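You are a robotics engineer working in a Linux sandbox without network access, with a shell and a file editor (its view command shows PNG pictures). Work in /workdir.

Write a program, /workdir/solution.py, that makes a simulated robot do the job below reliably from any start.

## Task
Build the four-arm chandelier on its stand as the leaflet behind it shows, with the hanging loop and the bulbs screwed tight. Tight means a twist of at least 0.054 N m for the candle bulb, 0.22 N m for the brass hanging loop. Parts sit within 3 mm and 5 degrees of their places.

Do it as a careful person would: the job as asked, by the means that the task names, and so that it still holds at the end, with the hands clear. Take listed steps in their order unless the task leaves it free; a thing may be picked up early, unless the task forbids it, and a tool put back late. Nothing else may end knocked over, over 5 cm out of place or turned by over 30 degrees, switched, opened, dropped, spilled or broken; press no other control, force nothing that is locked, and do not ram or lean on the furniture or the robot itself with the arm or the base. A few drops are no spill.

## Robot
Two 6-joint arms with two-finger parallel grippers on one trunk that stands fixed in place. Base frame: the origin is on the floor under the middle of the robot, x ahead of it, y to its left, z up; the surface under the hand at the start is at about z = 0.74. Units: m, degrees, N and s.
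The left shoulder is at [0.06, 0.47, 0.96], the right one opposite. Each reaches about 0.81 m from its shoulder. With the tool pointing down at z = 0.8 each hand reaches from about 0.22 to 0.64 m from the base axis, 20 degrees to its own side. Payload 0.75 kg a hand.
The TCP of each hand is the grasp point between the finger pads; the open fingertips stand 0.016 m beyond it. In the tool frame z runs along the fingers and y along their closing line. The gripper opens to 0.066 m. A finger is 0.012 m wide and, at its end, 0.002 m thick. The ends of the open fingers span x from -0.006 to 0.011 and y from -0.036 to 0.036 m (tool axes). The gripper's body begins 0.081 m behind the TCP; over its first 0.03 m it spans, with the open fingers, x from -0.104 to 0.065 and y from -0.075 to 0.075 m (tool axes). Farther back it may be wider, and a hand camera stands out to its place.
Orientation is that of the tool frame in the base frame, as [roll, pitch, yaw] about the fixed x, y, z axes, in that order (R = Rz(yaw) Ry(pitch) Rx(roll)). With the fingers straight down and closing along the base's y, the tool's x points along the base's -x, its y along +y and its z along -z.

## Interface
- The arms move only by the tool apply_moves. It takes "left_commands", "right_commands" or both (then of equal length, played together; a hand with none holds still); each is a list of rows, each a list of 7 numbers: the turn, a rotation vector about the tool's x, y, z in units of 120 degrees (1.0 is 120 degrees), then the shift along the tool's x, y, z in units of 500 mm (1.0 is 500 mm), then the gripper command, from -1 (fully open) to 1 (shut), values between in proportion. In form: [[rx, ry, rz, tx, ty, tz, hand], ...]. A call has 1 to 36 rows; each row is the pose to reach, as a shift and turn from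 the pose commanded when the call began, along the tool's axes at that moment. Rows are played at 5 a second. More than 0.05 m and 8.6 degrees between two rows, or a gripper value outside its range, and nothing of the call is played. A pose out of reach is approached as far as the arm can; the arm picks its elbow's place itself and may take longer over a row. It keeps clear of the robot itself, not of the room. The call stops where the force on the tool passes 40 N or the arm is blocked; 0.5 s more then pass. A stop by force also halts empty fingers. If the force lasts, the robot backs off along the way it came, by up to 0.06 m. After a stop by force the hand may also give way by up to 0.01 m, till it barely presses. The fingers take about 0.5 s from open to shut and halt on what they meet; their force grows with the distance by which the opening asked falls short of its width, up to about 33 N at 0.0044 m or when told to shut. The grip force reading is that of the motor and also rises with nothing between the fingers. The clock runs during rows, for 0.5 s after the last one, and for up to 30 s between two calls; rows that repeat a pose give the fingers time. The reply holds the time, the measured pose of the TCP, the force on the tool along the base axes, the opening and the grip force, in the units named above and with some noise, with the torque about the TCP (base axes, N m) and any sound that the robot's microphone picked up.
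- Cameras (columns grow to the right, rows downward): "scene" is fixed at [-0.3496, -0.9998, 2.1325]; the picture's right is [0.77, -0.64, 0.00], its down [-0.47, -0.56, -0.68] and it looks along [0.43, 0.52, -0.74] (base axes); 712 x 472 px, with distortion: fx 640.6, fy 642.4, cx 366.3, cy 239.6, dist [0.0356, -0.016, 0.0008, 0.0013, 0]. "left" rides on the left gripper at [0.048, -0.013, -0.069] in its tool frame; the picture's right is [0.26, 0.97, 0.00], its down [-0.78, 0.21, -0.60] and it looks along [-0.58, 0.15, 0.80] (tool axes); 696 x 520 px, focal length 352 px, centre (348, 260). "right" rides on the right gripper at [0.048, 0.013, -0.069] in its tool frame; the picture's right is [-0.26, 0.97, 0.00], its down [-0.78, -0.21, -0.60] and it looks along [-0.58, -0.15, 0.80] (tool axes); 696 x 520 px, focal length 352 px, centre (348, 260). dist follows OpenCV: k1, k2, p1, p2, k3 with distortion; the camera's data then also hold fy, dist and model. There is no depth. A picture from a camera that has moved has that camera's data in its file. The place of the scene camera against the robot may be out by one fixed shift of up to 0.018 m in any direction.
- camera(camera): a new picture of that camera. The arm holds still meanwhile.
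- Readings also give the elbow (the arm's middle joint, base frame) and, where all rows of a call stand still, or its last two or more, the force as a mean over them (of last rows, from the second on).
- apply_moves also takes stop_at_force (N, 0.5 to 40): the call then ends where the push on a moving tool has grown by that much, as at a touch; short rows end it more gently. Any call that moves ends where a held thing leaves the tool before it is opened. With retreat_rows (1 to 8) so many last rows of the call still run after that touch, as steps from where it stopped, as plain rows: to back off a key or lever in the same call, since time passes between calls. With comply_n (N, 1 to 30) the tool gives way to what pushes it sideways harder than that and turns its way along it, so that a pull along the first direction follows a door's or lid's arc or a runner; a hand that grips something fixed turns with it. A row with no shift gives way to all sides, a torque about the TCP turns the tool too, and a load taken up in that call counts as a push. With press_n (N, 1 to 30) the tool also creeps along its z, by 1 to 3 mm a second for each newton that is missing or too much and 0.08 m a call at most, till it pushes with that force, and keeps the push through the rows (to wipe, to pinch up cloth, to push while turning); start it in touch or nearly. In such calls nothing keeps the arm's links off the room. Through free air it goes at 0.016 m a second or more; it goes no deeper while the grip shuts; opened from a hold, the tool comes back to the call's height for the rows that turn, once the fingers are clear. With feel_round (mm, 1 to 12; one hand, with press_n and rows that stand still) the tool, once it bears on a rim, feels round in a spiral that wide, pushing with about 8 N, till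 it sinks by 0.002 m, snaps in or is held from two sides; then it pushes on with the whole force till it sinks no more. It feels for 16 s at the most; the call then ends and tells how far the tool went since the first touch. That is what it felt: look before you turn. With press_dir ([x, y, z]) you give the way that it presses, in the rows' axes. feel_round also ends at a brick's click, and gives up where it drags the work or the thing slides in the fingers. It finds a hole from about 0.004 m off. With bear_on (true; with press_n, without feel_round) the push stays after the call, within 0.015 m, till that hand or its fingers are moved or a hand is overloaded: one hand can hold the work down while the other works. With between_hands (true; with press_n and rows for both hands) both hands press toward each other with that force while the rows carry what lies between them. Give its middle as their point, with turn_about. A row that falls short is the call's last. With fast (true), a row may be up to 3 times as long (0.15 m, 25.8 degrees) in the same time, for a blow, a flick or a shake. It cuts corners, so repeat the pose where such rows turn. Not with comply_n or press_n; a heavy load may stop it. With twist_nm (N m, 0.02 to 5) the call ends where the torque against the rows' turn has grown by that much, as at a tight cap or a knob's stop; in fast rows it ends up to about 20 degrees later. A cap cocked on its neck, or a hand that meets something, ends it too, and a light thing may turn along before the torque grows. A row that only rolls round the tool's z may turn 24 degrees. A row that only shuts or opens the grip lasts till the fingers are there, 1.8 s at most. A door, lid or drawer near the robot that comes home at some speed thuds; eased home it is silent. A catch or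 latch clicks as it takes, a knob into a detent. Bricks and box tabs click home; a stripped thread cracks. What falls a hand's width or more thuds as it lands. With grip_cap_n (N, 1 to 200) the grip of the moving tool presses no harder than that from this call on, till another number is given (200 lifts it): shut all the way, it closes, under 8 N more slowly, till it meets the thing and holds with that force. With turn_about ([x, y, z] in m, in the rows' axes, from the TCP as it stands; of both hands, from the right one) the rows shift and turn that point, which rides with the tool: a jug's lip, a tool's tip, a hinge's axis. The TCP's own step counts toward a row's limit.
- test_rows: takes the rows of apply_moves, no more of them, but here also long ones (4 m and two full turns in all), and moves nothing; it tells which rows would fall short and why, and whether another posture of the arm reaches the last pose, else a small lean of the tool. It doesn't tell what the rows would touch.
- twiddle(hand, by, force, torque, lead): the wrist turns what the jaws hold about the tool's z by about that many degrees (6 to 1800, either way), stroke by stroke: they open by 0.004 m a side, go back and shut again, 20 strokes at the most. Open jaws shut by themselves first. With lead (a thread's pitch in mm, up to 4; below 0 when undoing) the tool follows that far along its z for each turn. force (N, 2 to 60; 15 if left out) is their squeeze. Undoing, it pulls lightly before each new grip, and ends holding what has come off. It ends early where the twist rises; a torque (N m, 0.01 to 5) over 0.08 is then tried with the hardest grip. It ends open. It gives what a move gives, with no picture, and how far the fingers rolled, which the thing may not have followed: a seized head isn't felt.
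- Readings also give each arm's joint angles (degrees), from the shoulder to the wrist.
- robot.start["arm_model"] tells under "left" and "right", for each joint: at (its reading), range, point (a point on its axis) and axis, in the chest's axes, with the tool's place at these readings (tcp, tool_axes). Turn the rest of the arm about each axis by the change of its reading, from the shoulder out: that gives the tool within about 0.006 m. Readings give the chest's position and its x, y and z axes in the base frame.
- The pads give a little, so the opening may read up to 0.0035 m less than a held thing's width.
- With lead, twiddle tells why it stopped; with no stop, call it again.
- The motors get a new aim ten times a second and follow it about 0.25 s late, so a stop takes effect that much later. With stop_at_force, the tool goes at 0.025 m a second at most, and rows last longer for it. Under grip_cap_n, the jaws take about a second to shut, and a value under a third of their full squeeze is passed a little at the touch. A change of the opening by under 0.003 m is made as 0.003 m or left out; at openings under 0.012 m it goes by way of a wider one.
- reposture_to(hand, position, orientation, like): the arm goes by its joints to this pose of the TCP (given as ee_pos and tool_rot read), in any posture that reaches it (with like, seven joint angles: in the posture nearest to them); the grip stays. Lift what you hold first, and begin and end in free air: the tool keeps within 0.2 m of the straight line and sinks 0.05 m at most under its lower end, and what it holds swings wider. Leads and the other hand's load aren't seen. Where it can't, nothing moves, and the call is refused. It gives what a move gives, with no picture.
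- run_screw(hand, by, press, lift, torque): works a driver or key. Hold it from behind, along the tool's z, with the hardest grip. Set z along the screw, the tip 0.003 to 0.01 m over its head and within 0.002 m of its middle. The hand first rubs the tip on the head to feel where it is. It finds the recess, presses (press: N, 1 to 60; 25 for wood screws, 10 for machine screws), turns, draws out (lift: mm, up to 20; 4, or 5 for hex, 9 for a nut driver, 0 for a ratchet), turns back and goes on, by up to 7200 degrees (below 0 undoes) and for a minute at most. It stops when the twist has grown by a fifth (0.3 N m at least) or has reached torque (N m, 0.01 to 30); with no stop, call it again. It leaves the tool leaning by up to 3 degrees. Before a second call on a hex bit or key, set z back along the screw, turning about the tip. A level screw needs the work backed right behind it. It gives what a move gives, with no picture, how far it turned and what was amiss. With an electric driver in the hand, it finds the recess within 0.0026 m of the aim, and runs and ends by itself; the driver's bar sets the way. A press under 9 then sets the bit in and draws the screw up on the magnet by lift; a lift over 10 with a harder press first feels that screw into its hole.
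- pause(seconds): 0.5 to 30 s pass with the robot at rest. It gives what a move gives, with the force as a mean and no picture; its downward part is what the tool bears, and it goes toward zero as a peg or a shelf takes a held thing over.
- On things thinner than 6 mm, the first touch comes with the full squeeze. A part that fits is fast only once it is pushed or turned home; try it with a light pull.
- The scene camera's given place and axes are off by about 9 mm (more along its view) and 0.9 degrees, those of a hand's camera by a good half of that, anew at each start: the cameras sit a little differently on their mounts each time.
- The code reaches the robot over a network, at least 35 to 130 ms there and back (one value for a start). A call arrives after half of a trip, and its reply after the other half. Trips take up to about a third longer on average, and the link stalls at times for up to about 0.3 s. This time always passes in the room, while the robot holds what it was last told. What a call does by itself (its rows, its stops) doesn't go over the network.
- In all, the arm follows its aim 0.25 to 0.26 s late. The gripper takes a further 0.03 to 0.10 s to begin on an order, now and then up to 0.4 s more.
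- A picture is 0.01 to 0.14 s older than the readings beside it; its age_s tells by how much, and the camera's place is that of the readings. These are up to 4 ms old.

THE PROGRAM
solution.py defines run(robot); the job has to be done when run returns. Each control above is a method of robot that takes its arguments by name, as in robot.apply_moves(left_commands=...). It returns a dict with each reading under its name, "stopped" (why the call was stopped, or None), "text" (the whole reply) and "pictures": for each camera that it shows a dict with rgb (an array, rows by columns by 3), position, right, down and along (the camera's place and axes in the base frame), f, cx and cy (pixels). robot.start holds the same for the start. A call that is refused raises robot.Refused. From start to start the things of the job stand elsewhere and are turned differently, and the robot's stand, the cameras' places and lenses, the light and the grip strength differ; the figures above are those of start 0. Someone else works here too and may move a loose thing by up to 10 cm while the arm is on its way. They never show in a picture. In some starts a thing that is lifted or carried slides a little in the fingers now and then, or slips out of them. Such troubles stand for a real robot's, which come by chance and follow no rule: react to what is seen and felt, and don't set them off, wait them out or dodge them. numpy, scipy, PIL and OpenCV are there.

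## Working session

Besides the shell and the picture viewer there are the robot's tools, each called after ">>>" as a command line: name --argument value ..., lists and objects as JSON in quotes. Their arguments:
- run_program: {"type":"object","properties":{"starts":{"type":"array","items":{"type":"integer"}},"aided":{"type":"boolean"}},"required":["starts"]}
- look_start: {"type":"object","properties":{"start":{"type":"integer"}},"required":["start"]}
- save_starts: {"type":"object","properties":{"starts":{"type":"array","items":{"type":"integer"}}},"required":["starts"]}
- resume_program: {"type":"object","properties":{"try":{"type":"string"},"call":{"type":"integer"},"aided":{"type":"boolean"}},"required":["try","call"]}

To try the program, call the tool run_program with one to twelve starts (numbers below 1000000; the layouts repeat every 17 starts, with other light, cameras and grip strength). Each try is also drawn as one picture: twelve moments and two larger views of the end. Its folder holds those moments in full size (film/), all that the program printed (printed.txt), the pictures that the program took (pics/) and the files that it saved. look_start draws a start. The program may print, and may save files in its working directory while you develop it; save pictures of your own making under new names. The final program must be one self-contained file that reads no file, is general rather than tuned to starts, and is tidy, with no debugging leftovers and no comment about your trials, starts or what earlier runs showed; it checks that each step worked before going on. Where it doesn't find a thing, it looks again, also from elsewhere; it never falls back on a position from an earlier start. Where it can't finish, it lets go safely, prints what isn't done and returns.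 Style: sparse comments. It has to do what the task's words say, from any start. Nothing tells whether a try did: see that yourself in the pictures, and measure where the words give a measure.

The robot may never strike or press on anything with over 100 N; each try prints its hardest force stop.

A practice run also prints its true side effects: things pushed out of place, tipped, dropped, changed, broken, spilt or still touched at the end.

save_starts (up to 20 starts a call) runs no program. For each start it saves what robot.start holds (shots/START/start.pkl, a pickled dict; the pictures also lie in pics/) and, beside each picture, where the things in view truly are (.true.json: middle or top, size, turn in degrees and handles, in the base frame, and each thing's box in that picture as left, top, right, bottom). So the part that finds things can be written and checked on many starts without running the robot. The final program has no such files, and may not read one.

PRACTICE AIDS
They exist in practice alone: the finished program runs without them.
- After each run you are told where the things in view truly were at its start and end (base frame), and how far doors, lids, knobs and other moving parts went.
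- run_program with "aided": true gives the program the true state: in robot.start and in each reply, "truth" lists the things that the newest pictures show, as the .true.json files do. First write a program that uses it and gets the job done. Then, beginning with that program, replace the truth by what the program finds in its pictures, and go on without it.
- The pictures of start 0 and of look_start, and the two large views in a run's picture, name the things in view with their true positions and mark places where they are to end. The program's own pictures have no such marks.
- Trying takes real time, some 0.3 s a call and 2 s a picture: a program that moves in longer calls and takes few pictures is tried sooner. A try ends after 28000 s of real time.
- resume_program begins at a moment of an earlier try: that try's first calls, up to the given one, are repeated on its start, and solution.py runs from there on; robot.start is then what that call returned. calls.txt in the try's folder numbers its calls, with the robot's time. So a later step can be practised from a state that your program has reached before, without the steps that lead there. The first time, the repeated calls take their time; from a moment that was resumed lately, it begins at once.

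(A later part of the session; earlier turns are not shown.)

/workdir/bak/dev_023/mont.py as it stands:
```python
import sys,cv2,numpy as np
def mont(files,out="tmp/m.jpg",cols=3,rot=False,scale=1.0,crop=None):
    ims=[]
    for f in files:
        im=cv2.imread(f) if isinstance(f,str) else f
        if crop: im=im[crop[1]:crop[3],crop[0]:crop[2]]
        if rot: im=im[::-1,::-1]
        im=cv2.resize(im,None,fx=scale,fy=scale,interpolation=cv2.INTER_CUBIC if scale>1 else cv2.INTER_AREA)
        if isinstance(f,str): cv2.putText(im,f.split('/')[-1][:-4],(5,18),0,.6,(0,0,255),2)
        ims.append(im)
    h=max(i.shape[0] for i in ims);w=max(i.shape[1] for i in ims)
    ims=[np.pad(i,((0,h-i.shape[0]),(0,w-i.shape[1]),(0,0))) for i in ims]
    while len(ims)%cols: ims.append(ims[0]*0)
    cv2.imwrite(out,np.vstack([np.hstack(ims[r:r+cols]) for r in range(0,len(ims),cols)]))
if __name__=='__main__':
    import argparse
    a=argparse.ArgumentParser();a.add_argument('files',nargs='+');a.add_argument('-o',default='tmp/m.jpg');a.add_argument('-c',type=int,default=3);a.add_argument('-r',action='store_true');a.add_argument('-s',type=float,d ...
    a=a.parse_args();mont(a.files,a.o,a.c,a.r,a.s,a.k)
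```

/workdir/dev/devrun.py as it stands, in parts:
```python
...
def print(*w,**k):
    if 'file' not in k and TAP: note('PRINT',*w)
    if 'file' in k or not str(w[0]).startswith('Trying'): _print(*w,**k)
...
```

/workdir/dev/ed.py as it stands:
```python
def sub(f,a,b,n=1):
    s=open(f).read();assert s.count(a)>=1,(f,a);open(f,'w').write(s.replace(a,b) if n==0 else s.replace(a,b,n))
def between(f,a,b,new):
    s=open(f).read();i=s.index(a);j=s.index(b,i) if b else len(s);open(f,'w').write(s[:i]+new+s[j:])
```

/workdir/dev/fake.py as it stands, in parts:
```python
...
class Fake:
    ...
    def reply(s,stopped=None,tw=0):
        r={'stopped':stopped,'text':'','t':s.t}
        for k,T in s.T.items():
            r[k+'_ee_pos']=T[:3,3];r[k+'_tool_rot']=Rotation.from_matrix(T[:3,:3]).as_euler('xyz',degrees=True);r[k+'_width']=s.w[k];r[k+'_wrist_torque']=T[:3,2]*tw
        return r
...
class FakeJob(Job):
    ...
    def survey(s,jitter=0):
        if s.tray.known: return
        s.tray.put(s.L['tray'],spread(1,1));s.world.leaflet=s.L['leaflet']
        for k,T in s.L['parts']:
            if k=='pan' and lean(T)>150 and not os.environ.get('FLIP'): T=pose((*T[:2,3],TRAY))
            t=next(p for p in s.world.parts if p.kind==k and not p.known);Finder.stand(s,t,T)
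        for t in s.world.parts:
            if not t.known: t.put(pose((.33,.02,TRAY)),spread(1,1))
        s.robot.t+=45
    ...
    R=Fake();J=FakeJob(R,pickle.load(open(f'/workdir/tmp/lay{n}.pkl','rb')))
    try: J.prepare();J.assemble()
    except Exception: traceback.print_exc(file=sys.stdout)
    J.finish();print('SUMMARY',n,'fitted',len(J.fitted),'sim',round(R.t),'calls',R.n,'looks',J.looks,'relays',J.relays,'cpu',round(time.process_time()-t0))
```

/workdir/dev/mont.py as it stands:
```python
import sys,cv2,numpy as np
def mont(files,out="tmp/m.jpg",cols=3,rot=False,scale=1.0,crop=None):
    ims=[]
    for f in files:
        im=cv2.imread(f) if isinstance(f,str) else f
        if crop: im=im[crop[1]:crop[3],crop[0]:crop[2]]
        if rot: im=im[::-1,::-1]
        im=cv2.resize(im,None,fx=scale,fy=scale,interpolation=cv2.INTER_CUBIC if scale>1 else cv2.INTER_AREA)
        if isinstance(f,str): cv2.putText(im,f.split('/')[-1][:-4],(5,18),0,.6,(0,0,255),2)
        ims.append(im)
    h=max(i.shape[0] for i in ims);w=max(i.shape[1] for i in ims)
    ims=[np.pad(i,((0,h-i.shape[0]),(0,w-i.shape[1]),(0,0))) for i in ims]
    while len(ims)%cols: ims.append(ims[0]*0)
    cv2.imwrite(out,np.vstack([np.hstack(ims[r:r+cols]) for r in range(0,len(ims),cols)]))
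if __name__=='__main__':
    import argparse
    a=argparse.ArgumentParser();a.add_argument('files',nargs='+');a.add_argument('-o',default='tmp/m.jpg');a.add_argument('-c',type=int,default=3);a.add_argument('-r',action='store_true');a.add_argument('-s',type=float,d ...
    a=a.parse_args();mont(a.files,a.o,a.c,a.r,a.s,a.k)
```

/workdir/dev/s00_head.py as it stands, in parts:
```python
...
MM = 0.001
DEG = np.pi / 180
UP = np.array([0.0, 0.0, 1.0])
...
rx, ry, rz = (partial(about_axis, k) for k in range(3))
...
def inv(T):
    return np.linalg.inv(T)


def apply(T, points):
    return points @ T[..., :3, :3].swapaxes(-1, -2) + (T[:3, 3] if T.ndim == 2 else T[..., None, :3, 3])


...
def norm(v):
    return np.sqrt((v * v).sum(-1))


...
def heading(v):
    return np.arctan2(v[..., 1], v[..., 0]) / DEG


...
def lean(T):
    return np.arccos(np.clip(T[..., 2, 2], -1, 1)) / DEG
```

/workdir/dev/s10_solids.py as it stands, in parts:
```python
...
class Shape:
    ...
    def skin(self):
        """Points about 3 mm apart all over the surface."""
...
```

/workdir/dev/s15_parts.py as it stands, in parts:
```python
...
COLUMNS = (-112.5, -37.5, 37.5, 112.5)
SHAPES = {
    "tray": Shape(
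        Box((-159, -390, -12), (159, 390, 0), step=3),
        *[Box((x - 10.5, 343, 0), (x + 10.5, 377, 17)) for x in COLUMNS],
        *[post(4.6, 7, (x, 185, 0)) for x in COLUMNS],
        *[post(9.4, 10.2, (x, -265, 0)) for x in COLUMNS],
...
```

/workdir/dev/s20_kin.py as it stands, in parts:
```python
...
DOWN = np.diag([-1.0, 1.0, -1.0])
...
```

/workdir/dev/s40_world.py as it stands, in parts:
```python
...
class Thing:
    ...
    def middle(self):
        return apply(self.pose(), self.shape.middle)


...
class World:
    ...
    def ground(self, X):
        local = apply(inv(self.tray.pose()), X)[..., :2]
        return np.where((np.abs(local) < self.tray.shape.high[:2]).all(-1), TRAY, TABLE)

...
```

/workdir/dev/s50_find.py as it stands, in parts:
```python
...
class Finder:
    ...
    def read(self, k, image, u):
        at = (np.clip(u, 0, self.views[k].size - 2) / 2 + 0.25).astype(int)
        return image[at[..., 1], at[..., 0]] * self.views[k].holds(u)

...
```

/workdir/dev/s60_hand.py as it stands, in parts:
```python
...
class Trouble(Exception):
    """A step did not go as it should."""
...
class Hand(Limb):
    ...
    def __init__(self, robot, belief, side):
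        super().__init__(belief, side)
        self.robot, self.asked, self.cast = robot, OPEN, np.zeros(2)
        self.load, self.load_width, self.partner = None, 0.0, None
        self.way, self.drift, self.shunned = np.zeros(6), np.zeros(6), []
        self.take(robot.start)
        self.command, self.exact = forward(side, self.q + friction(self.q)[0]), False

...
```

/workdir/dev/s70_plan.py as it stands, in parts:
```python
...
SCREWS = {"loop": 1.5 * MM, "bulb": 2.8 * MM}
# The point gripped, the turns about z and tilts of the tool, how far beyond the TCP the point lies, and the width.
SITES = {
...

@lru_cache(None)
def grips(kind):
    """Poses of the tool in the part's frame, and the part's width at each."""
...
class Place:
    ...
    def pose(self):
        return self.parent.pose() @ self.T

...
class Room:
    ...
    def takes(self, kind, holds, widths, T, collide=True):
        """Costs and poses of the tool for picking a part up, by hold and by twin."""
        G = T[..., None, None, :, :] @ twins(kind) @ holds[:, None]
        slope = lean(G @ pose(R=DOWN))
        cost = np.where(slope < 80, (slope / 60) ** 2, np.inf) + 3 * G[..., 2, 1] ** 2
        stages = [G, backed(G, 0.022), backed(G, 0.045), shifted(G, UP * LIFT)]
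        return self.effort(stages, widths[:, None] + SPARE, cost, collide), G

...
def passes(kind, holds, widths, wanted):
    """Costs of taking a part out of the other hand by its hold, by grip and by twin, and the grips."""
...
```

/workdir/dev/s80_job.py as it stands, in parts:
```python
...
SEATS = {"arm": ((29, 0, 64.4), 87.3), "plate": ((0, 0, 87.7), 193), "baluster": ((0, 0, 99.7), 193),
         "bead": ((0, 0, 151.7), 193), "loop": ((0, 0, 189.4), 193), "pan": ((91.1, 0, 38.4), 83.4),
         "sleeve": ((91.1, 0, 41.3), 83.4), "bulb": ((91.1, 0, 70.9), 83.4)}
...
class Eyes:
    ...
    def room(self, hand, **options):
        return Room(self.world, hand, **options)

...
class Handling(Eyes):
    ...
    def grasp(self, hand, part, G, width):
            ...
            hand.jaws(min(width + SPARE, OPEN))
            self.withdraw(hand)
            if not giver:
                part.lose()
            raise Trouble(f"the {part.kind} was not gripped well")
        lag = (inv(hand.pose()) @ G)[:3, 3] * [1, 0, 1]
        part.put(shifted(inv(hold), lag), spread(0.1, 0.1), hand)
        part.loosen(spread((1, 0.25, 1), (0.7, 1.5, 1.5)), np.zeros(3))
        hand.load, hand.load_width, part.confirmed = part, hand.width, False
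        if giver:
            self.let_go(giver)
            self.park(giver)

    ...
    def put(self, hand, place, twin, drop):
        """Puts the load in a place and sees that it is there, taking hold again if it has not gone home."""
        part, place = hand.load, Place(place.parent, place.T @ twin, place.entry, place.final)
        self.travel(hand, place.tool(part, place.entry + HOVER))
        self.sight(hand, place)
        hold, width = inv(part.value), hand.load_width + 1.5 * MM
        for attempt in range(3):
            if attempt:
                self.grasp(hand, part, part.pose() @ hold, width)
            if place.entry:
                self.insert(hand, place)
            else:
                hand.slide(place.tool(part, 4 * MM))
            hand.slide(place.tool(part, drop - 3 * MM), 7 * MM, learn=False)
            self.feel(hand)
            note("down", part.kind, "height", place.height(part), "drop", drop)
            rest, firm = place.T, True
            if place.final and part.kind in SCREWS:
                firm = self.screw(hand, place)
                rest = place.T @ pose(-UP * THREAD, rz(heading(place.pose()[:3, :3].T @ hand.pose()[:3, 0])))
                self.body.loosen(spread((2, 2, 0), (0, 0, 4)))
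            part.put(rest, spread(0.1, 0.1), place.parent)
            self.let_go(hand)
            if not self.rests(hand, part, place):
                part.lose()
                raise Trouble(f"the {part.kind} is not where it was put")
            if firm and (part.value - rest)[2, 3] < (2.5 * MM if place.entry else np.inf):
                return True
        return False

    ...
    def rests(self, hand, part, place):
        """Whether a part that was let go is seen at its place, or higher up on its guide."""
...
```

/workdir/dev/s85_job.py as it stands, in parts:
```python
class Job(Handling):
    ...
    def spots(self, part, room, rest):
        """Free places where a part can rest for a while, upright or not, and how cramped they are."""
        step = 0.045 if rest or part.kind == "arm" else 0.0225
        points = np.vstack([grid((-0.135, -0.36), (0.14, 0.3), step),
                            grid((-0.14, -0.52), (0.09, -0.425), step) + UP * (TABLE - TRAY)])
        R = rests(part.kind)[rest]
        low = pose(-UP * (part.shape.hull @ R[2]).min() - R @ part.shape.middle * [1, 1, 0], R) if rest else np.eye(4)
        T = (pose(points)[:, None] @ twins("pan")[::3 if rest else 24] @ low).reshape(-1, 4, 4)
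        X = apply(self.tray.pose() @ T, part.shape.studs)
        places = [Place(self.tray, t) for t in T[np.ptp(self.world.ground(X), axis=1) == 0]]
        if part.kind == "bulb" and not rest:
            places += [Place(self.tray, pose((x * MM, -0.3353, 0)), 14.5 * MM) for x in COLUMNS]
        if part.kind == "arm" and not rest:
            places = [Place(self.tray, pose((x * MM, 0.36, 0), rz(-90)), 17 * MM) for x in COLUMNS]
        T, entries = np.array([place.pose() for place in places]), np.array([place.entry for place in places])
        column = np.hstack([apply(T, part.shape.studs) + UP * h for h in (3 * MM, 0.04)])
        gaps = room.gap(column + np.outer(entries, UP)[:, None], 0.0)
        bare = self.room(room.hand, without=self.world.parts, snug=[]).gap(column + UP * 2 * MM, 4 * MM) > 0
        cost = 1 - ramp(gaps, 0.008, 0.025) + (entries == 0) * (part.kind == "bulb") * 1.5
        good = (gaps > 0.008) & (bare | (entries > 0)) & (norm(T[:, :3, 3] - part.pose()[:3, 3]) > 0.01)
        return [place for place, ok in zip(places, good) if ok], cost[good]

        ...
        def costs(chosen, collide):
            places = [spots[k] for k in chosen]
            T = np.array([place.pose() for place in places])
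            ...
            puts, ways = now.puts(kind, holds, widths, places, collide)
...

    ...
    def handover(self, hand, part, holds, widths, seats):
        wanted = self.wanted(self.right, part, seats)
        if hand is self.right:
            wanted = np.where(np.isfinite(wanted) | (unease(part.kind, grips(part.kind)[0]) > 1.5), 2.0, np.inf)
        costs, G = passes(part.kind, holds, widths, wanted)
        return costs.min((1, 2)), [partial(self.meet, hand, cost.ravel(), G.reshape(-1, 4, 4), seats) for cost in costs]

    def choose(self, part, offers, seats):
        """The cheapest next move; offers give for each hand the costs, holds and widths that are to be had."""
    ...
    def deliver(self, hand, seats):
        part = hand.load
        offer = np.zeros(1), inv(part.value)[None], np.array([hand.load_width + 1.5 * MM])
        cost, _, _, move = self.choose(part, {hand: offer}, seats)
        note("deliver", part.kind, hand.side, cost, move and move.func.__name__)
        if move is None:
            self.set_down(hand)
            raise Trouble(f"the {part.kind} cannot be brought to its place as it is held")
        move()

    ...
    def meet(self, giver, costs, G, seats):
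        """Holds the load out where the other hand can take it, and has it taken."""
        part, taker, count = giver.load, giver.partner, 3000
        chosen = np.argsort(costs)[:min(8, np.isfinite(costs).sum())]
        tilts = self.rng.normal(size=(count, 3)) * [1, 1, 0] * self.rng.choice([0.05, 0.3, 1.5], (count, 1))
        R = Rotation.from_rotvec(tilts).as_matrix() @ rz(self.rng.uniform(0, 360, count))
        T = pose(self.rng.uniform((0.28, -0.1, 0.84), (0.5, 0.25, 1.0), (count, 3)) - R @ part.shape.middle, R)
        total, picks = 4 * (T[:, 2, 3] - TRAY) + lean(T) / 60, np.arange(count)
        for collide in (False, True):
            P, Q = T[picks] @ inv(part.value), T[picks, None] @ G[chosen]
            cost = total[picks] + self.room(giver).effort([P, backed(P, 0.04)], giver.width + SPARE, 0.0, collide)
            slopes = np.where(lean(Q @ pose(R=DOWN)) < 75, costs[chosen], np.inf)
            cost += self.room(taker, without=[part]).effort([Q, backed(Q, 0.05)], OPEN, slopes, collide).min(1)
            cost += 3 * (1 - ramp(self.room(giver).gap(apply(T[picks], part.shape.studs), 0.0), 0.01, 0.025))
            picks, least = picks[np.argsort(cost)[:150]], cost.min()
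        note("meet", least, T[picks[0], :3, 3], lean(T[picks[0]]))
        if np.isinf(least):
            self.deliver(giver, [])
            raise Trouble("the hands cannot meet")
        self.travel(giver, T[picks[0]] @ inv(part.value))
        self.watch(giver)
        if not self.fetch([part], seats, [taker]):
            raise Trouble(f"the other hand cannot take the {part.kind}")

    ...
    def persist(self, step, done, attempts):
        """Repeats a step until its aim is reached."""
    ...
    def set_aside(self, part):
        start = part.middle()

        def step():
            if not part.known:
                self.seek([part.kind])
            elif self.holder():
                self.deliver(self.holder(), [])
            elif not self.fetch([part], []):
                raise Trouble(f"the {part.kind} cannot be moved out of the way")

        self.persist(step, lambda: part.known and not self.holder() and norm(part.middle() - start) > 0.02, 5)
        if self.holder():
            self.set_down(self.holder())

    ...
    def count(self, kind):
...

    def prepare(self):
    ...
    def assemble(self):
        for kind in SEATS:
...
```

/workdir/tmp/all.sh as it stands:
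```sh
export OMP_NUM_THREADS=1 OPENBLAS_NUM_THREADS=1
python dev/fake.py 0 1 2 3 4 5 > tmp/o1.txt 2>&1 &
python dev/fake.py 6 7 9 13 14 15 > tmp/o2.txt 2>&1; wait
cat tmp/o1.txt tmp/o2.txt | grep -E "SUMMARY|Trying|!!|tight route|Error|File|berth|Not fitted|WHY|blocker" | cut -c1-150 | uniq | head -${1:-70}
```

```bash
cd /workdir; export OMP_NUM_THREADS=1 OPENBLAS_NUM_THREADS=1; cat > tmp/l1.py <<'E'
exec(open('dev/lib.py').read())
for n in (0,1,2,3,4,5,6,7,9,13,14,15):
    L=pickle.load(open(f'tmp/lay{n}.pkl','rb'));B=inv(L['tray'])
    print(n,L['tray'][:2,3],[( *((B@T)[:3,3]*1000).round().astype(int).tolist(),round(float(heading((B@T)[:,0]))),round(float(lean(T)))) for k,T in L['parts'] if k=='arm'])
E
python tmp/l1.py; ls shots | head -30; python - <<'E'
import json,glob
for s in range(17):
    fs=glob.glob(f'/workdir/shots/{s}/pics/*scene*.true.json')
    if not fs: continue
    d=json.load(open(fs[0]));d=d if isinstance(d,list) else d.get('things',d)
    print(s,[( [round(c*1000) for c in t['centre']],t.get('yaw'),t.get('tilt')) for t in d if t['name']=='curved brass arm'])
E
```

```text
0 [ 0.441 -0.057] [(-39, 361, 2, -90, 1), (36, 361, 2, -89, 1), (-113, 360, 1, -90, 1), (110, 360, 0, -90, 1)]
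1 [ 0.447 -0.1  ] [(-39, 360, 1, -90, 2), (40, 248, -1, 83, 1), (111, 360, 0, -90, 1), (-114, 361, 2, -89, 2)]
2 [ 0.547 -0.057] [(38, 360, -1, -90, 2), (-36, 361, 0, -90, 1), (111, 360, -1, -89, 1), (-112, 361, 0, -90, 1)]
3 [ 0.439 -0.054] [(-113, 360, 0, -90, 2), (88, 357, -1, -66, 1), (36, 362, 1, -88, 2), (-39, 361, 2, -90, 2)]
4 [ 0.443 -0.054] [(-39, 360, 2, -90, 2), (36, 361, 2, -89, 1), (-113, 359, 0, -90, 1), (110, 361, 2, -89, 1)]
5 [ 0.441 -0.053] [(111, 362, -1, -89, 1), (-108, 261, -1, 113, 1), (-39, 362, 2, -90, 2), (39, 361, -1, -90, 0)]
6 [ 0.436 -0.103] [(111, 361, -2, -89, 1), (-115, 361, 0, -89, 1), (39, 360, -4, -90, 1), (-41, 360, 0, -89, 1)]
7 [ 0.44 -0.06] [(35, 361, 1, -90, 1), (111, 360, 0, -90, 1), (-7, 358, 0, -109, 1), (-170, 249, -8, 62, 8)]
9 [ 0.542 -0.043] [(38, 360, 0, -90, 2), (-9, 245, 0, 114, 2), (113, 361, -1, -90, 0), (-114, 361, 3, -89, 2)]
13 [ 0.441 -0.048] [(35, 361, 0, -90, 1), (110, 361, 0, -90, 1), (-39, 361, 1, -90, 1), (-113, 361, 1, -90, 1)]
14 [ 0.439 -0.05 ] [(-113, 361, 0, -90, 1), (37, 360, -1, -90, 2), (-38, 362, 0, -90, 2), (111, 361, -1, -90, 1)]
15 [ 0.448 -0.05 ] [(-38, 360, 1, -90, 1), (110, 361, 1, -89, 1), (-168, 264, -11, 47, 11), (36, 361, 3, -90, 2)]
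0
1
10
11
12
13
14
15
16
2
3
4
5
6
7
8
9
0 [([331, 257, 793], -90.0, 1), ([406, 257, 793], -90.0, 1), ([481, 257, 793], -90.0, 1), ([554, 257, 793], -90.0, 1)]
1 [([331, 207, 793], -90.0, 1), ([406, 207, 793], -90.0, 1), ([488, 191, 793], 83.0, 1), ([554, 207, 793], -90.0, 1)]
2 [([431, 257, 793], -90.0, 1), ([506, 257, 793], -90.0, 1), ([581, 257, 793], -90.0, 1), ([654, 257, 793], -90.0, 1)]
3 [([331, 257, 793], -90.0, 1), ([406, 257, 793], -90.0, 1), ([481, 257, 793], -90.0, 1), ([552, 259, 793], -66.0, 1)]
4 [([331, 257, 793], -90.0, 1), ([406, 257, 793], -90.0, 1), ([481, 257, 793], -90.0, 1), ([554, 257, 793], -90.0, 1)]
5 [([318, 249, 793], 113.0, 1), ([406, 257, 793], -90.0, 1), ([481, 257, 793], -90.0, 1), ([554, 257, 793], -90.0, 1)]
6 [([331, 207, 793], -90.0, 1), ([406, 207, 793], -90.0, 1), ([481, 207, 793], -90.0, 1), ([554, 207, 793], -90.0, 1)]
7 [([293, 232, 789], 62.0, 10), ([421, 258, 793], -109.0, 1), ([481, 257, 793], -90.0, 1), ([554, 257, 793], -90.0, 1)]
8 [([349, 276, 793], -96.0, 1), ([446, 258, 793], -90.0, 1), ([521, 258, 793], -90.0, 1), ([595, 258, 793], -90.0, 1)]
9 [([427, 263, 793], -89.0, 1), ([510, 241, 793], 115.0, 1), ([577, 264, 793], -89.0, 1), ([650, 265, 793], -89.0, 1)]
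10 [([331, 257, 793], -90.0, 1), ([406, 257, 793], -90.0, 1), ([481, 257, 793], -90.0, 1), ([554, 257, 793], -90.0, 1)]
11 [([379, 203, 793], -90.0, 1), ([454, 203, 793], -90.0, 1), ([529, 203, 793], -90.0, 1), ([603, 202, 793], -90.0, 1)]
12 [([325, 260, 793], -90.0, 1), ([400, 259, 793], -90.0, 1), ([475, 259, 793], -90.0, 1), ([549, 259, 793], -90.0, 1)]
13 [([328, 261, 793], -90.0, 1), ([403, 260, 793], -90.0, 1), ([478, 259, 793], -90.0, 1), ([552, 259, 793], -90.0, 1)]
14 [([331, 257, 793], -90.0, 1), ([406, 257, 793], -90.0, 1), ([481, 257, 793], -90.0, 1), ([554, 257, 793], -90.0, 1)]
15 [([301, 240, 789], 48.0, 10), ([406, 257, 793], -90.0, 1), ([481, 257, 793], -90.0, 1), ([554, 257, 793], -90.0, 1)]
16 [([307, 224, 793], 90.0, 1), ([407, 246, 793], -91.0, 1), ([482, 244, 793], -91.0, 1), ([555, 243, 793], -91.0, 1)]
```

```bash
cd /workdir/dev; python - <<'E'
from ed import *
f='s85_job.py'
sub(f,"        start = part.middle()\n\n        def step():","        start = part.pose()[:3, 3]\n\n        def step():")
sub(f,"norm(part.middle() - start) > 0.02, 5)","norm(part.pose()[:3, 3] - start) > 0.012, 5)")
sub(f,"(norm(T[:, :3, 3] - part.pose()[:3, 3]) > 0.01)","(norm(T[:, :3, 3] - part.pose()[:3, 3]) > 0.015)")
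f='fake.py'
sub(f,"            t=next(p for p","""            if k=='arm' and os.environ.get('TIP') and abs((inv(s.L['tray'])@T)[1,3]-.36)+min(abs((inv(s.L['tray'])@T)[0,3]-x*MM) for x in COLUMNS)>.012:
                R=rz(heading(T[:,0]))@rests('arm')[int(os.environ['TIP'])];T=pose(T[:3,3]+[0,-.1,0],R);X=apply(T,SHAPES[k].hull);T[2,3]+=(s.world.ground(X)-X[:,2]).max();print('tipped',T[:3,3],T[:3,0],T[:3,2])
            t=next(p for p""")
sub(f,"    try: J.prepare();J.assemble()\n","""    if os.environ.get('ARMS'): SEATS_=dict(SEATS);J.assemble=lambda:[J.persist(partial(J.mount,'arm'),lambda:J.count('arm')>c,6) for c in range(4)]
    try: J.prepare();J.assemble()
""")
E
cd ..; sed -i 's/Not fitted/Not done|NO ROUTE/' tmp/all.sh; time bash tmp/all.sh 90
```

```text
[  45   0.3] berth [ 0.353 -0.151  0.752] from [ 0.363 -0.017  0.752] cost 2.110
Not done: a loop does not go home; a bulb does not go home; a bulb does not go home; a bulb does not go home; a bulb does not go home.
SUMMARY 0 fitted 20 sim 8081 calls 2123 looks 181 relays 4 cpu 18
[  74   1.5] berth [ 0.364 -0.16   0.752] from [ 0.5   -0.101  0.752] cost 1.684
Not done: a loop does not go home; a bulb does not go home; a bulb does not go home; a bulb does not go home; a bulb does not go home.
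SUMMARY 1 fitted 20 sim 8083 calls 2124 looks 184 relays 4 cpu 18
[  45   0.2] berth [ 0.434 -0.227  0.752] from [ 0.589 -0.067  0.752] cost 4.787
Not done: a loop does not go home; a bulb does not go home; a bulb does not go home; a bulb does not go home; a bulb does not go home.
SUMMARY 2 fitted 20 sim 8209 calls 2179 looks 202 relays 7 cpu 21
[  69   1.4] berth [ 0.355 -0.153  0.752] from [ 0.491 -0.054  0.752] cost 1.984
Not done: a loop does not go home; a bulb does not go home; a bulb does not go home; a bulb does not go home; a bulb does not go home.
SUMMARY 3 fitted 20 sim 8084 calls 2132 looks 188 relays 5 cpu 19
[  45   0.1] berth [ 0.375 -0.174  0.752] from [ 0.495 -0.055  0.752] cost 2.165
Not done: a loop does not go home; a bulb does not go home; a bulb does not go home; a bulb does not go home; a bulb does not go home.
SUMMARY 4 fitted 20 sim 8078 calls 2122 looks 181 relays 4 cpu 17
[  71   1.4] berth [ 0.358 -0.154  0.752] from [ 0.486 -0.067  0.752] cost 2.484
Not done: a loop does not go home; a bulb does not go home; a bulb does not go home; a bulb does not go home; a bulb does not go home.
SUMMARY 5 fitted 20 sim 8120 calls 2139 looks 192 relays 6 cpu 21
[  45   0.3] berth [ 0.353 -0.149  0.752] from [ 0.475 -0.079  0.752] cost 2.006
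Not done: a loop does not go home; a bulb does not go home; a bulb does not go home; a bulb does not go home; a bulb does not go home.
SUMMARY 6 fitted 20 sim 8066 calls 2114 looks 181 relays 4 cpu 17
[  91   2.8] berth [ 0.356 -0.154  0.752] from [ 0.491 -0.06   0.752] cost 2.196
Trying again: the other hand cannot take the bulb.
  File "/workdir/dev/fake.py", line 96, in <module>
  File "/workdir/dev/s85_job.py", line 332, in assemble
Not done: a loop does not go home; a bulb does not go home; a bulb does not go home; a bulb does not go home; 1 x bulb not fitted.
SUMMARY 7 fitted 19 sim 6474 calls 1776 looks 200 relays 7 cpu 44
[  74   1.4] berth [ 0.427 -0.215  0.752] from [ 0.593 -0.042  0.752] cost 6.296
   !! range right [ 46.5  -2.3 118.4   2.9  49.  169.9]
   !! range right [ 47.2  -2.3 118.5   1.3  48.9 175.4]
   !! range right [  47.9   -2.4  118.5   -0.3   48.9 -179.1]
   !! range right [  48.6   -2.4  118.5   -1.8   49.  -173.6]
   !! range right [  49.2   -2.3  118.3   -3.4   49.2 -168.1]
   !! range right [ 46.5  -2.3 118.4   2.9  49.  169.9]
   !! range right [ 47.2  -2.3 118.5   1.3  48.9 175.4]
   !! range right [  47.9   -2.4  118.5   -0.3   48.9 -179.1]
   !! range right [  48.6   -2.4  118.5   -1.8   49.  -173.6]
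   !! range right [  49.2   -2.3  118.3   -3.4   49.2 -168.1]
Not done: a loop does not go home; a bulb does not go home; a bulb does not go home; a bulb does not go home; a bulb does not go home.
SUMMARY 9 fitted 20 sim 8191 calls 2172 looks 199 relays 7 cpu 20
[  45   0.2] berth [ 0.363 -0.163  0.752] from [ 0.493 -0.048  0.752] cost 1.826
Not done: a loop does not go home; a bulb does not go home; a bulb does not go home; a bulb does not go home; a bulb does not go home.
SUMMARY 13 fitted 20 sim 8053 calls 2105 looks 177 relays 3 cpu 16
[  45   0.1] berth [ 0.357 -0.155  0.752] from [ 0.491 -0.049  0.752] cost 1.592
Not done: a loop does not go home; a bulb does not go home; a bulb does not go home; a bulb does not go home; a bulb does not go home.
SUMMARY 14 fitted 20 sim 8047 calls 2107 looks 177 relays 3 cpu 18
[  71   1.4] berth [ 0.365 -0.16   0.752] from [ 0.502 -0.017  0.752] cost 2.368
Not done: a loop does not go home; a bulb does not go home; a bulb does not go home; a bulb does not go home; a bulb does not go home.
SUMMARY 15 fitted 20 sim 8088 calls 2121 looks 184 relays 4 cpu 17
real	2m15.950s
user	4m7.498s
sys	0m1.105s
```

```bash
cd /workdir/dev; python - <<'E'
from ed import *
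f='s80_job.py'
sub(f,"""                self.grasp(hand, part, part.pose() @ hold, width)
""","""                costs, G = self.room(hand).takes(part.kind, hold[None], np.array([width]), part.pose(), False)
                self.grasp(hand, part, G[0, costs.argmin()], width)
""")
sub('fake.py',"T[:3,2]*tw","-T[:3,2]*tw")
E
cd ..; export OMP_NUM_THREADS=1 OPENBLAS_NUM_THREADS=1; (ARMS=1 TIP=1 timeout 550 python dev/fake.py 1 3 5 7 9 15; ARMS=1 TIP=2 timeout 550 python dev/fake.py 1 3 5 7 9 15) > tmp/o1.txt 2>&1 & timeout 550 python dev/fake.py 7 > tmp/o3.txt 2>&1; wait; grep -E "bulb|Trying|meet" tmp/o3.txt | cut -c1-150 | head -50;  grep -E "===|tipped|SUMM|Trying|plan arm.*(put|grip (9[0-9]|1[0-9][0-9]))|slope ([3-9][0-9]) arm" tmp/o1.txt | cut -c1-130
```

```text
[ 236   5.3] plan arm left cost 2.991 take 0.991 grip 101 meet
[ 247   5.4] deliver arm left 2.000 meet
[ 247   5.5] meet 0.316 [0.428 0.011 0.812] 4.453
[ 279   5.8] plan arm left cost 2.996 take 0.996 grip 80 meet
[ 291   5.8] deliver arm left 2.000 meet
[ 291   5.9] meet 0.241 [0.436 0.017 0.811] 0.300
[ 702   9.5] plan bulb right cost 0.613 take 0.613 grip 7 fit
[ 712   9.5] deliver bulb right 0.000 fit
[ 712   9.5]    put slope 0 bulb right drop 0 q [33.0, 4.0, 107.0, 0.0, 68.0, -120.0]
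[ 782   9.7] plan bulb right cost 0.000 take 0.000 grip 7 fit
[ 792   9.7] deliver bulb right 0.000 fit
[ 792   9.7]    put slope 0 bulb right drop 0 q [38.0, 37.0, 57.0, 0.0, 86.0, -116.0]
[ 824   9.9] plan bulb right cost 0.000 take 0.000 grip 7 fit
[ 835   9.9] deliver bulb right 0.000 fit
[ 835   9.9]    put slope 0 bulb right drop 0 q [60.0, 3.0, 109.0, 0.0, 68.0, -123.0]
[ 906  12.4] plan bulb right cost 10.982 take 0.082 grip 14 meet
[ 917  14.2] deliver bulb right 10.757 meet
[ 917  14.3] meet 4.868 [0.404 0.133 0.922] 1.513
Trying again: the other hand cannot take the bulb.
[ 926  16.2] deliver bulb right 10.757 meet
[ 926  16.3] meet 4.685 [0.4   0.056 0.944] 0.738
Trying again: the other hand cannot take the bulb.
[ 928  18.0] deliver bulb right 10.757 meet
[ 928  18.1] meet 4.829 [0.448 0.117 0.896] 8.313
Trying again: the other hand cannot take the bulb.
[ 930  19.8] deliver bulb right 10.757 meet
[ 930  19.9] meet 4.729 [0.385 0.05  0.885] 24.145
Trying again: the other hand cannot take the bulb.
[ 932  21.6] deliver bulb right 10.757 meet
[ 932  21.7] meet 4.669 [0.391 0.051 0.926] 3.854
Trying again: the other hand cannot take the bulb.
[ 934  23.4] deliver bulb right 10.757 meet
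[ 934  23.5] meet 4.813 [0.421 0.123 0.845] 33.261
Trying again: the other hand cannot take the bulb.
[ 937  25.1] deliver bulb right 10.757 meet
[ 937  25.2] meet 4.784 [0.404 0.077 0.917] 4.653
Trying again: the other hand cannot take the bulb.
[ 939  26.9] deliver bulb right 10.757 meet
[ 939  27.0] meet 4.792 [0.266 0.039 0.923] 18.238
Trying again: the other hand cannot take the bulb.
[ 941  28.6] deliver bulb right 10.757 meet
[ 941  28.7] meet 4.827 [0.376 0.114 0.922] 4.319
Trying again: the other hand cannot take the bulb.
[ 944  30.3] deliver bulb right 10.757 meet
[ 944  30.4] meet 4.874 [0.301 0.117 0.914] 27.771
Trying again: the other hand cannot take the bulb.
[ 946  32.0] deliver bulb right 10.757 meet
[ 946  32.0] meet 4.745 [0.393 0.095 0.934] 1.748
Trying again: the other hand cannot take the bulb.
[ 948  33.6] deliver bulb right 10.757 meet
=== layout 1
tipped [0.486 0.048 0.76 ] [0.125 0.985 0.117] [ 0.987 -0.111 -0.118]
[ 159   1.9]    put slope 30 arm left drop 0 q [71.0, 50.0, 49.0, 10.0, 52.0, -21.0]
Trying again: no arm can be picked up.
Trying again: no arm can be picked up.
Trying again: no arm can be picked up.
SUMMARY 1 fitted 3 sim 293 calls 104 looks 44 relays 4 cpu 4
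=== layout 3
tipped [0.53  0.203 0.76 ] [ 0.392 -0.912  0.117] [-0.907 -0.405 -0.118]
[ 132   5.2] plan arm left cost 15.886 take 1.719 grip 149 put
[ 160   7.9] plan arm left cost 16.501 take 1.719 grip 149 put
[ 171   8.0]    put slope 30 arm left drop 0 q [72.0, 48.0, 53.0, 9.0, 50.0, -18.0]
[ 187  10.7] plan arm left cost 13.893 take 1.719 grip 149 put
[ 187  11.0] plan arm left cost 2.944 take 0.944 grip 101 meet
[ 229  13.6] plan arm left cost 13.544 take 1.719 grip 149 put
[ 251  17.1] plan arm left cost 8.644 take 0.429 grip 147 put
[ 259  17.7]    put slope 60 arm left drop 0 q [29.0, 53.0, 73.0, 26.0, 109.0, 25.0]
[ 273  18.0] plan arm left cost 3.669 take 1.669 grip 101 meet
SUMMARY 3 fitted 3 sim 314 calls 133 looks 56 relays 5 cpu 21
=== layout 5
tipped [0.33  0.107 0.76 ] [-0.389  0.914  0.117] [ 0.908  0.402 -0.118]
[ 155   6.3] plan arm left cost 14.410 take 1.670 grip 150 put
[ 184   9.0] plan arm left cost 12.086 take 0.067 grip 149 put
[ 196   9.0]    put slope 30 arm left drop 0 q [72.0, 49.0, 52.0, 10.0, 50.0, -19.0]
[ 211  10.4] plan arm left cost 9.181 take 0.429 grip 152 put
[ 252  12.0] plan arm left cost 8.722 take 0.473 grip 147 put
[ 266  12.6]    put slope 60 arm left drop 0 q [29.0, 52.0, 74.0, 27.0, 108.0, 25.0]
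[ 280  12.8] plan arm left cost 3.813 take 1.813 grip 101 meet
SUMMARY 5 fitted 4 sim 326 calls 137 looks 62 relays 5 cpu 13
=== layout 7
tipped [0.435 0.199 0.76 ] [-0.339 -0.933  0.117] [-0.938  0.326 -0.118]
tipped [0.272 0.09  0.76 ] [0.472 0.874 0.117] [ 0.88  -0.459 -0.118]
[ 136   2.2] plan arm left cost 3.957 take 1.957 grip 135 meet
[ 190   5.2] plan arm left cost 14.713 take 1.982 grip 149 put
[ 204   5.3]    put slope 30 arm left drop 0 q [72.0, 49.0, 52.0, 9.0, 50.0, -18.0]
[ 220   8.0] plan arm left cost 14.242 take 1.982 grip 149 put
[ 261  10.9] plan arm left cost 13.841 take 1.982 grip 149 put
[ 283  14.5] plan arm left cost 8.615 take 0.429 grip 147 put
[ 291  15.1]    put slope 60 arm left drop 0 q [30.0, 54.0, 71.0, 27.0, 109.0, 25.0]
[ 305  15.3] plan arm left cost 3.665 take 1.665 grip 101 meet
SUMMARY 7 fitted 3 sim 348 calls 143 looks 59 relays 5 cpu 18
=== layout 9
tipped [0.528 0.102 0.76 ] [-0.42   0.9    0.117] [ 0.894  0.433 -0.118]
[ 170   2.4] plan arm left cost 3.043 take 0.635 grip 154 fit
[ 188   2.4]    put slope 45 arm left drop 0 q [62.0, 59.0, 39.0, 34.0, 49.0, 129.0]
[ 256   5.8] plan arm left cost 12.809 take 0.928 grip 150 put
[ 256   6.0] plan arm left cost 4.435 take 1.536 grip 107 meet
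[ 305   8.5] plan arm left cost 12.206 take 0.326 grip 149 put
[ 328  11.8] plan arm left cost 8.910 take 0.797 grip 153 put
[ 339  12.3]    put slope 45 arm left drop 0 q [26.0, 57.0, 53.0, 20.0, 110.0, -154.0]
[ 357  12.6] plan arm left cost 3.000 take 1.000 grip 101 meet
SUMMARY 9 fitted 3 sim 403 calls 156 looks 63 relays 6 cpu 15
=== layout 15
tipped [0.28  0.114 0.76 ] [0.676 0.727 0.117] [ 0.737 -0.666 -0.118]
[ 120   1.4] plan arm left cost 2.067 take 0.067 grip 137 meet
[ 183   1.8]    put slope 30 arm left drop 0 q [71.0, 50.0, 49.0, 11.0, 52.0, -21.0]
[ 198   2.1] plan arm left cost 2.958 take 0.958 grip 101 meet
SUMMARY 15 fitted 4 sim 293 calls 114 looks 50 relays 2 cpu 3
=== layout 1
tipped [0.486 0.048 0.76 ] [0.113 0.987 0.118] [-0.985  0.127 -0.119]
[ 159   1.8]    put slope 30 arm left drop 0 q [71.0, 50.0, 49.0, 10.0, 52.0, -21.0]
[ 174   2.5] plan arm left cost 7.838 take 0.501 grip 155 put
[ 215   3.6] plan arm left cost 7.838 take 0.501 grip 155 put
[ 226   4.2]    put slope 60 arm left drop 0 q [51.0, 35.0, 112.0, -105.0, 45.0, -37.0]
[ 241   4.4] plan arm left cost 3.000 take 1.000 grip 101 meet
SUMMARY 1 fitted 4 sim 293 calls 119 looks 54 relays 3 cpu 5
=== layout 3
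tipped [0.53  0.203 0.76 ] [ 0.403 -0.907  0.118] [ 0.913  0.39  -0.119]
[ 171   8.3]    put slope 30 arm left drop 0 q [72.0, 48.0, 53.0, 9.0, 50.0, -18.0]
[ 187  11.4] plan arm left cost 2.944 take 0.944 grip 101 meet
Trying again: no arm can be picked up.
Trying again: no arm can be picked up.
Trying again: no arm can be picked up.
SUMMARY 3 fitted 3 sim 281 calls 103 looks 44 relays 4 cpu 20
=== layout 5
tipped [0.33  0.107 0.76 ] [-0.4    0.909  0.118] [-0.914 -0.387 -0.119]
[ 155   6.4] plan arm left cost 14.093 take 1.438 grip 142 put
[ 184   9.2] plan arm left cost 13.755 take 1.438 grip 142 put
[ 196   9.3]    put slope 30 arm left drop 0 q [72.0, 49.0, 52.0, 10.0, 50.0, -19.0]
[ 211  12.0] plan arm left cost 13.290 take 1.438 grip 142 put
[ 252  15.0] plan arm left cost 13.290 take 1.438 grip 142 put
[ 279  18.2] plan arm left cost 7.970 take 0.518 grip 155 put
[ 292  18.8]    put slope 60 arm left drop 0 q [48.0, 32.0, 121.0, -114.0, 45.0, -29.0]
[ 308  19.1] plan arm left cost 3.000 take 1.000 grip 101 meet
SUMMARY 5 fitted 3 sim 354 calls 144 looks 60 relays 6 cpu 22
=== layout 7
tipped [0.435 0.199 0.76 ] [-0.328 -0.937  0.118] [ 0.932 -0.341 -0.119]
tipped [0.272 0.09  0.76 ] [0.461 0.88  0.118] [-0.873  0.473 -0.119]
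[ 136   4.8] plan arm left cost 12.770 take 0.068 grip 142 put
[ 136   4.9] plan arm left cost 2.238 take 0.238 grip 130 meet
[ 192   7.7] plan arm left cost 12.770 take 0.068 grip 142 put
[ 206   7.8]    put slope 30 arm left drop 0 q [72.0, 49.0, 52.0, 9.0, 50.0, -18.0]
[ 221  10.4] plan arm left cost 12.302 take 0.068 grip 142 put
[ 263  13.2] plan arm left cost 11.896 take 0.068 grip 142 put
[ 284  16.2] plan arm left cost 7.804 take 0.431 grip 155 put
[ 296  16.8]    put slope 60 arm left drop 0 q [48.0, 32.0, 120.0, -114.0, 44.0, -30.0]
[ 311  17.0] plan arm left cost 3.000 take 1.000 grip 101 meet
SUMMARY 7 fitted 3 sim 359 calls 144 looks 59 relays 5 cpu 20
=== layout 9
tipped [0.528 0.102 0.76 ] [-0.431  0.894  0.118] [-0.9   -0.419 -0.119]
[ 170   3.4] plan arm left cost 8.569 take 0.431 grip 155 put
[ 170   3.6] plan arm left cost 3.043 take 0.635 grip 154 fit
[ 188   3.6]    put slope 45 arm left drop 0 q [62.0, 59.0, 39.0, 34.0, 49.0, 129.0]
[ 208   4.4] plan arm left cost 7.905 take 0.431 grip 155 put
[ 256   5.6] plan arm left cost 7.905 take 0.431 grip 155 put
[ 256   5.7] plan arm left cost 4.435 take 1.536 grip 107 meet
[ 305   6.6] plan arm left cost 7.905 take 0.431 grip 155 put
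[ 318   7.1]    put slope 60 arm left drop 0 q [44.0, 33.0, 118.0, -116.0, 43.0, -30.0]
[ 334   7.4] plan arm left cost 3.000 take 1.000 grip 101 meet
SUMMARY 9 fitted 4 sim 383 calls 151 looks 65 relays 5 cpu 8
=== layout 15
tipped [0.28  0.114 0.76 ] [0.667 0.736 0.118] [-0.726  0.677 -0.119]
[ 120   1.4] plan arm left cost 2.136 take 0.136 grip 141 meet
[ 178   1.8]    put slope 30 arm left drop 0 q [71.0, 50.0, 49.0, 11.0, 52.0, -21.0]
[ 193   2.2] plan arm left cost 2.958 take 0.958 grip 101 meet
SUMMARY 15 fitted 4 sim 291 calls 114 looks 50 relays 2 cpu 3
```

```bash
cd /workdir/dev; python - <<'E'
from ed import *
f='s70_plan.py'
between(f,'# The point gripped','@lru_cache(None)\ndef twins','''# The point gripped, the turns about z and tilts of the tool, how far beyond the TCP the point lies, the width,
# and the slant of a bent tube there.
SITES = {
    "body": [((0, 0, 113), (0,), range(-60, 61, 15), 10, 9.8)],
    "arm": [((91.1, 0, 62), (60, 90, 120, 240, 270, 300), range(-90, 91, 15), 4, 18.4),
            ((7, 0, 38), (0, 180), range(-90, 91, 15), 7, 7.6), ((20, 0, 48), (0, 180), range(-90, 91, 15), 5, 7.6),
            ((0, 0, 12), (90, 270), (-105, -90, -75, 75, 90, 105), 11, 18),
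            ((91.1, 0, 64), (90, 270), (-90, -75, -60, -45, 45, 60, 75, 90), 10, 18.4),
            ((39, 0, 33.3), (90, 270), (-120, -105, -90, -75, 75, 90, 105, 120), 11, 7.6, -29)],
    "plate": [((0, 0, 6.4), (0,), range(-45, 46, 15), 11, 52.8), ((0, 0, 3), (0,), range(135, 226, 15), 11, 52.8)],
    "baluster": [((0, 0, 20), (0,), range(-165, 181, 15), 4, 45.8)],
    "bead": [((0, 0, 15), (0,), range(-90, 91, 15), 6, 33.7)],
    "loop": [((0, 0, 40), (0,), range(-60, 61, 15), 3, 7.2), ((0, 0, 32.3), (90,), range(-105, 106, 15), 11, 36.8),
             ((0, 0, 7), (0, 45, 90, 135), range(-90, 91, 15), 10, 26.2)],
    "pan": [((0, 0, 9), (0,), range(-60, 61, 15), 10, 54), ((0, 0, 8.5), (0,), range(135, 226, 15), 11, 54)],
    "sleeve": [((0, 0, 27), (0,), range(-90, 91, 15), 7, 27.1), ((0, 0, 19), (0,), (-75, -60, -45, 45, 60, 75), 10, 27.1),
               ((0, 0, 35), (0,), range(-75, 76, 15), 10, 27.1)],
    "bulb": [((0, 0, 53), (0,), range(-105, 106, 15), 3, 35.6), ((0, 0, 9), (0,), range(90, 271, 15), 10, 13.2)],
}


def site_grips(kind, point, yaws, tilts, depth, width, slant=0):
    for yaw, tilt in product(yaws, tilts):
        higher = 2.2 * abs(np.sin(2 * tilt * DEG)) * np.sign(90 - tilt) * (kind in ("plate", "pan"))
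        aside = 0 if kind in SCREWS and tilt == 0 else 3.2
        T = pose((point + UP * higher) * MM, ry(slant) @ rz(yaw) @ ry(tilt) @ DOWN)
        yield T @ pose((-aside * MM, 0, -depth * MM)), width * MM


@lru_cache(None)
def grips(kind):
    """Poses of the tool in the part's frame, and the part's width at each."""
    return tuple(np.array(column) for column in zip(*[grip for site in SITES[kind] for grip in site_grips(kind, *site)]))


''')
f='s85_job.py'
between(f,'        if hand is self.right:\n            wanted = np.where','        costs, G = passes','''        if hand is self.right:
            wanted = passes(part.kind, *grips(part.kind), wanted)[0].min((1, 2)) + 2
            wanted = np.minimum(wanted, self.wanted(self.left, part, seats))
''')
sub(f,'''        cost, _, _, move = self.choose(part, {hand: offer}, seats)
''','''        hand.tries += 1
        cost, _, _, move = self.choose(part, {hand: offer}, seats if hand.tries <= 4 else [])
''')
sub(f,"        if move is None:\n            self.set_down","        if move is None or hand.tries > 6:\n            self.set_down")
sub(f,'''        if np.isinf(least):
            self.deliver(giver, [])
            raise Trouble("the hands cannot meet")''','''        if np.isinf(least):
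            raise Trouble("the hands cannot meet")''')
sub('s80_job.py',"hand.load, hand.load_width, part.confirmed = part, hand.width, False","hand.load, hand.load_width, hand.tries, part.confirmed = part, hand.width, 0, False")
sub('s60_hand.py',"self.load, self.load_width, self.partner = None, 0.0, None","self.load, self.load_width, self.tries, self.partner = None, 0.0, 0, None")
sub('fake.py',"done=","done=") if 0 else None
sub('fake.py',"J.count('arm')>c,6)","J.count('arm')>c,10)")
E
python - <<'E'
exec(open('/workdir/dev/lib.py').read())
t=SHAPES['arm'].solids[1].line*1000
for x in (33,36,39,42,45):
    k=np.abs(t[:,0]-x).argmin();d=t[k+2]-t[k-2];print(t[k],np.degrees(np.arctan2(d[0],-d[1])))
print(SHAPES['arm'].skin.mean(0))
h,w=grips('arm');print(len(h),h[-6])
E
cd ..; export OMP_NUM_THREADS=1 OPENBLAS_NUM_THREADS=1; ARMS=1 TIP=1 timeout 550 python dev/fake.py 1 3 5 7 9 15 > tmp/o1.txt 2>&1 & (timeout 550 python dev/fake.py 7 > tmp/o3.txt;  ARMS=1 TIP=2 timeout 550 python dev/fake.py 1 3 5 7 9 15 >tmp/o2.txt) 2>&1; wait; grep -E "bulb|Trying|meet" tmp/o3.txt | cut -c1-150 | tail -12;  cat tmp/o1.txt tmp/o2.txt | grep -E "SUMM|Trying|plan arm.*(put|grip (1[4-9][0-9]))|slope ([4-9][0-9]) arm" | uniq | cut -c1-130
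```

```text
[33.037 42.175] 44.70401118766233
[36.277 38.305] 35.60748819381197
[38.902 34.094] 28.83539581050023
[41.926 27.843] 23.915308176254964
[45.202 20.591] 26.427614962499398
[0.058 0.    0.037]
174 [[ 0.485  0.875 -0.     0.037]
 [ 0.    -0.    -1.     0.011]
 [-0.875  0.485 -0.     0.036]
 [ 0.     0.     0.     1.   ]]
[ 824  10.1] plan bulb right cost 0.000 take 0.000 grip 7 fit
[ 835  10.1] deliver bulb right 0.000 fit
[ 835  10.1]    put slope 0 bulb right drop 0 q [60.0, 3.0, 109.0, 0.0, 68.0, -123.0]
[ 906  12.5] plan bulb right cost 9.213 take 0.177 grip 13 meet
[ 917  14.0] deliver bulb right 9.047 meet
[ 917  14.1] meet 4.943 [0.403 0.107 0.974] 118.810
[ 924  14.6] plan bulb left cost 7.763 take 0.763 grip 22 meet
[ 940  14.8] deliver bulb left 7.000 meet
[ 940  14.9] meet 3.173 [0.342 0.134 0.962] 50.844
[ 951  15.0] plan bulb right cost 1.207 take 1.207 grip 7 fit
[ 968  15.1] deliver bulb right 0.000 fit
[ 968  15.1]    put slope 0 bulb right drop 0 q [56.0, 36.0, 59.0, -0.0, 85.0, -118.0]
[ 119   1.6] plan arm left cost 3.108 take 0.976 grip 167 meet
SUMMARY 1 fitted 4 sim 298 calls 115 looks 50 relays 2 cpu 3
[ 132   3.1] plan arm left cost 2.474 take 0.259 grip 163 meet
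SUMMARY 3 fitted 4 sim 302 calls 124 looks 54 relays 3 cpu 5
[ 155   3.6] plan arm left cost 2.149 take 0.017 grip 167 meet
SUMMARY 5 fitted 4 sim 333 calls 133 looks 58 relays 4 cpu 5
[ 136   2.9] plan arm left cost 2.380 take 0.165 grip 168 meet
[ 184   3.3] plan arm left cost 3.541 take 1.326 grip 163 meet
SUMMARY 7 fitted 4 sim 309 calls 124 looks 54 relays 3 cpu 4
[ 170   2.4] plan arm left cost 2.149 take 0.017 grip 167 meet
SUMMARY 9 fitted 4 sim 350 calls 136 looks 58 relays 4 cpu 4
SUMMARY 15 fitted 4 sim 290 calls 112 looks 50 relays 2 cpu 4
[ 119   1.5] plan arm left cost 4.414 take 1.940 grip 161 meet
[ 147   1.7] plan arm left cost 4.414 take 1.940 grip 161 meet
[ 174   1.9] plan arm left cost 4.414 take 1.940 grip 161 meet
[ 215   2.5] plan arm left cost 4.414 take 1.940 grip 161 meet
SUMMARY 1 fitted 4 sim 268 calls 105 looks 47 relays 2 cpu 3
[ 132   3.1] plan arm left cost 2.587 take 0.455 grip 172 meet
SUMMARY 3 fitted 4 sim 300 calls 124 looks 54 relays 3 cpu 5
[ 155   4.2] plan arm left cost 2.149 take 0.017 grip 159 meet
SUMMARY 5 fitted 4 sim 326 calls 133 looks 58 relays 4 cpu 6
[ 136   2.0] plan arm left cost 2.149 take 0.017 grip 159 meet
[ 182   3.0] plan arm left cost 2.149 take 0.017 grip 159 meet
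SUMMARY 7 fitted 4 sim 332 calls 134 looks 57 relays 3 cpu 4
[ 170   2.3] plan arm left cost 2.149 take 0.017 grip 159 meet
[ 219   2.8] plan arm left cost 3.043 take 0.635 grip 154 fit
[ 233   2.8]    put slope 45 arm left drop 0 q [62.0, 59.0, 39.0, 34.0, 49.0, 129.0]
SUMMARY 9 fitted 4 sim 352 calls 137 looks 58 relays 4 cpu 4
[ 120   1.3] plan arm left cost 2.136 take 0.136 grip 141 meet
SUMMARY 15 fitted 4 sim 291 calls 114 looks 50 relays 2 cpu 3
```

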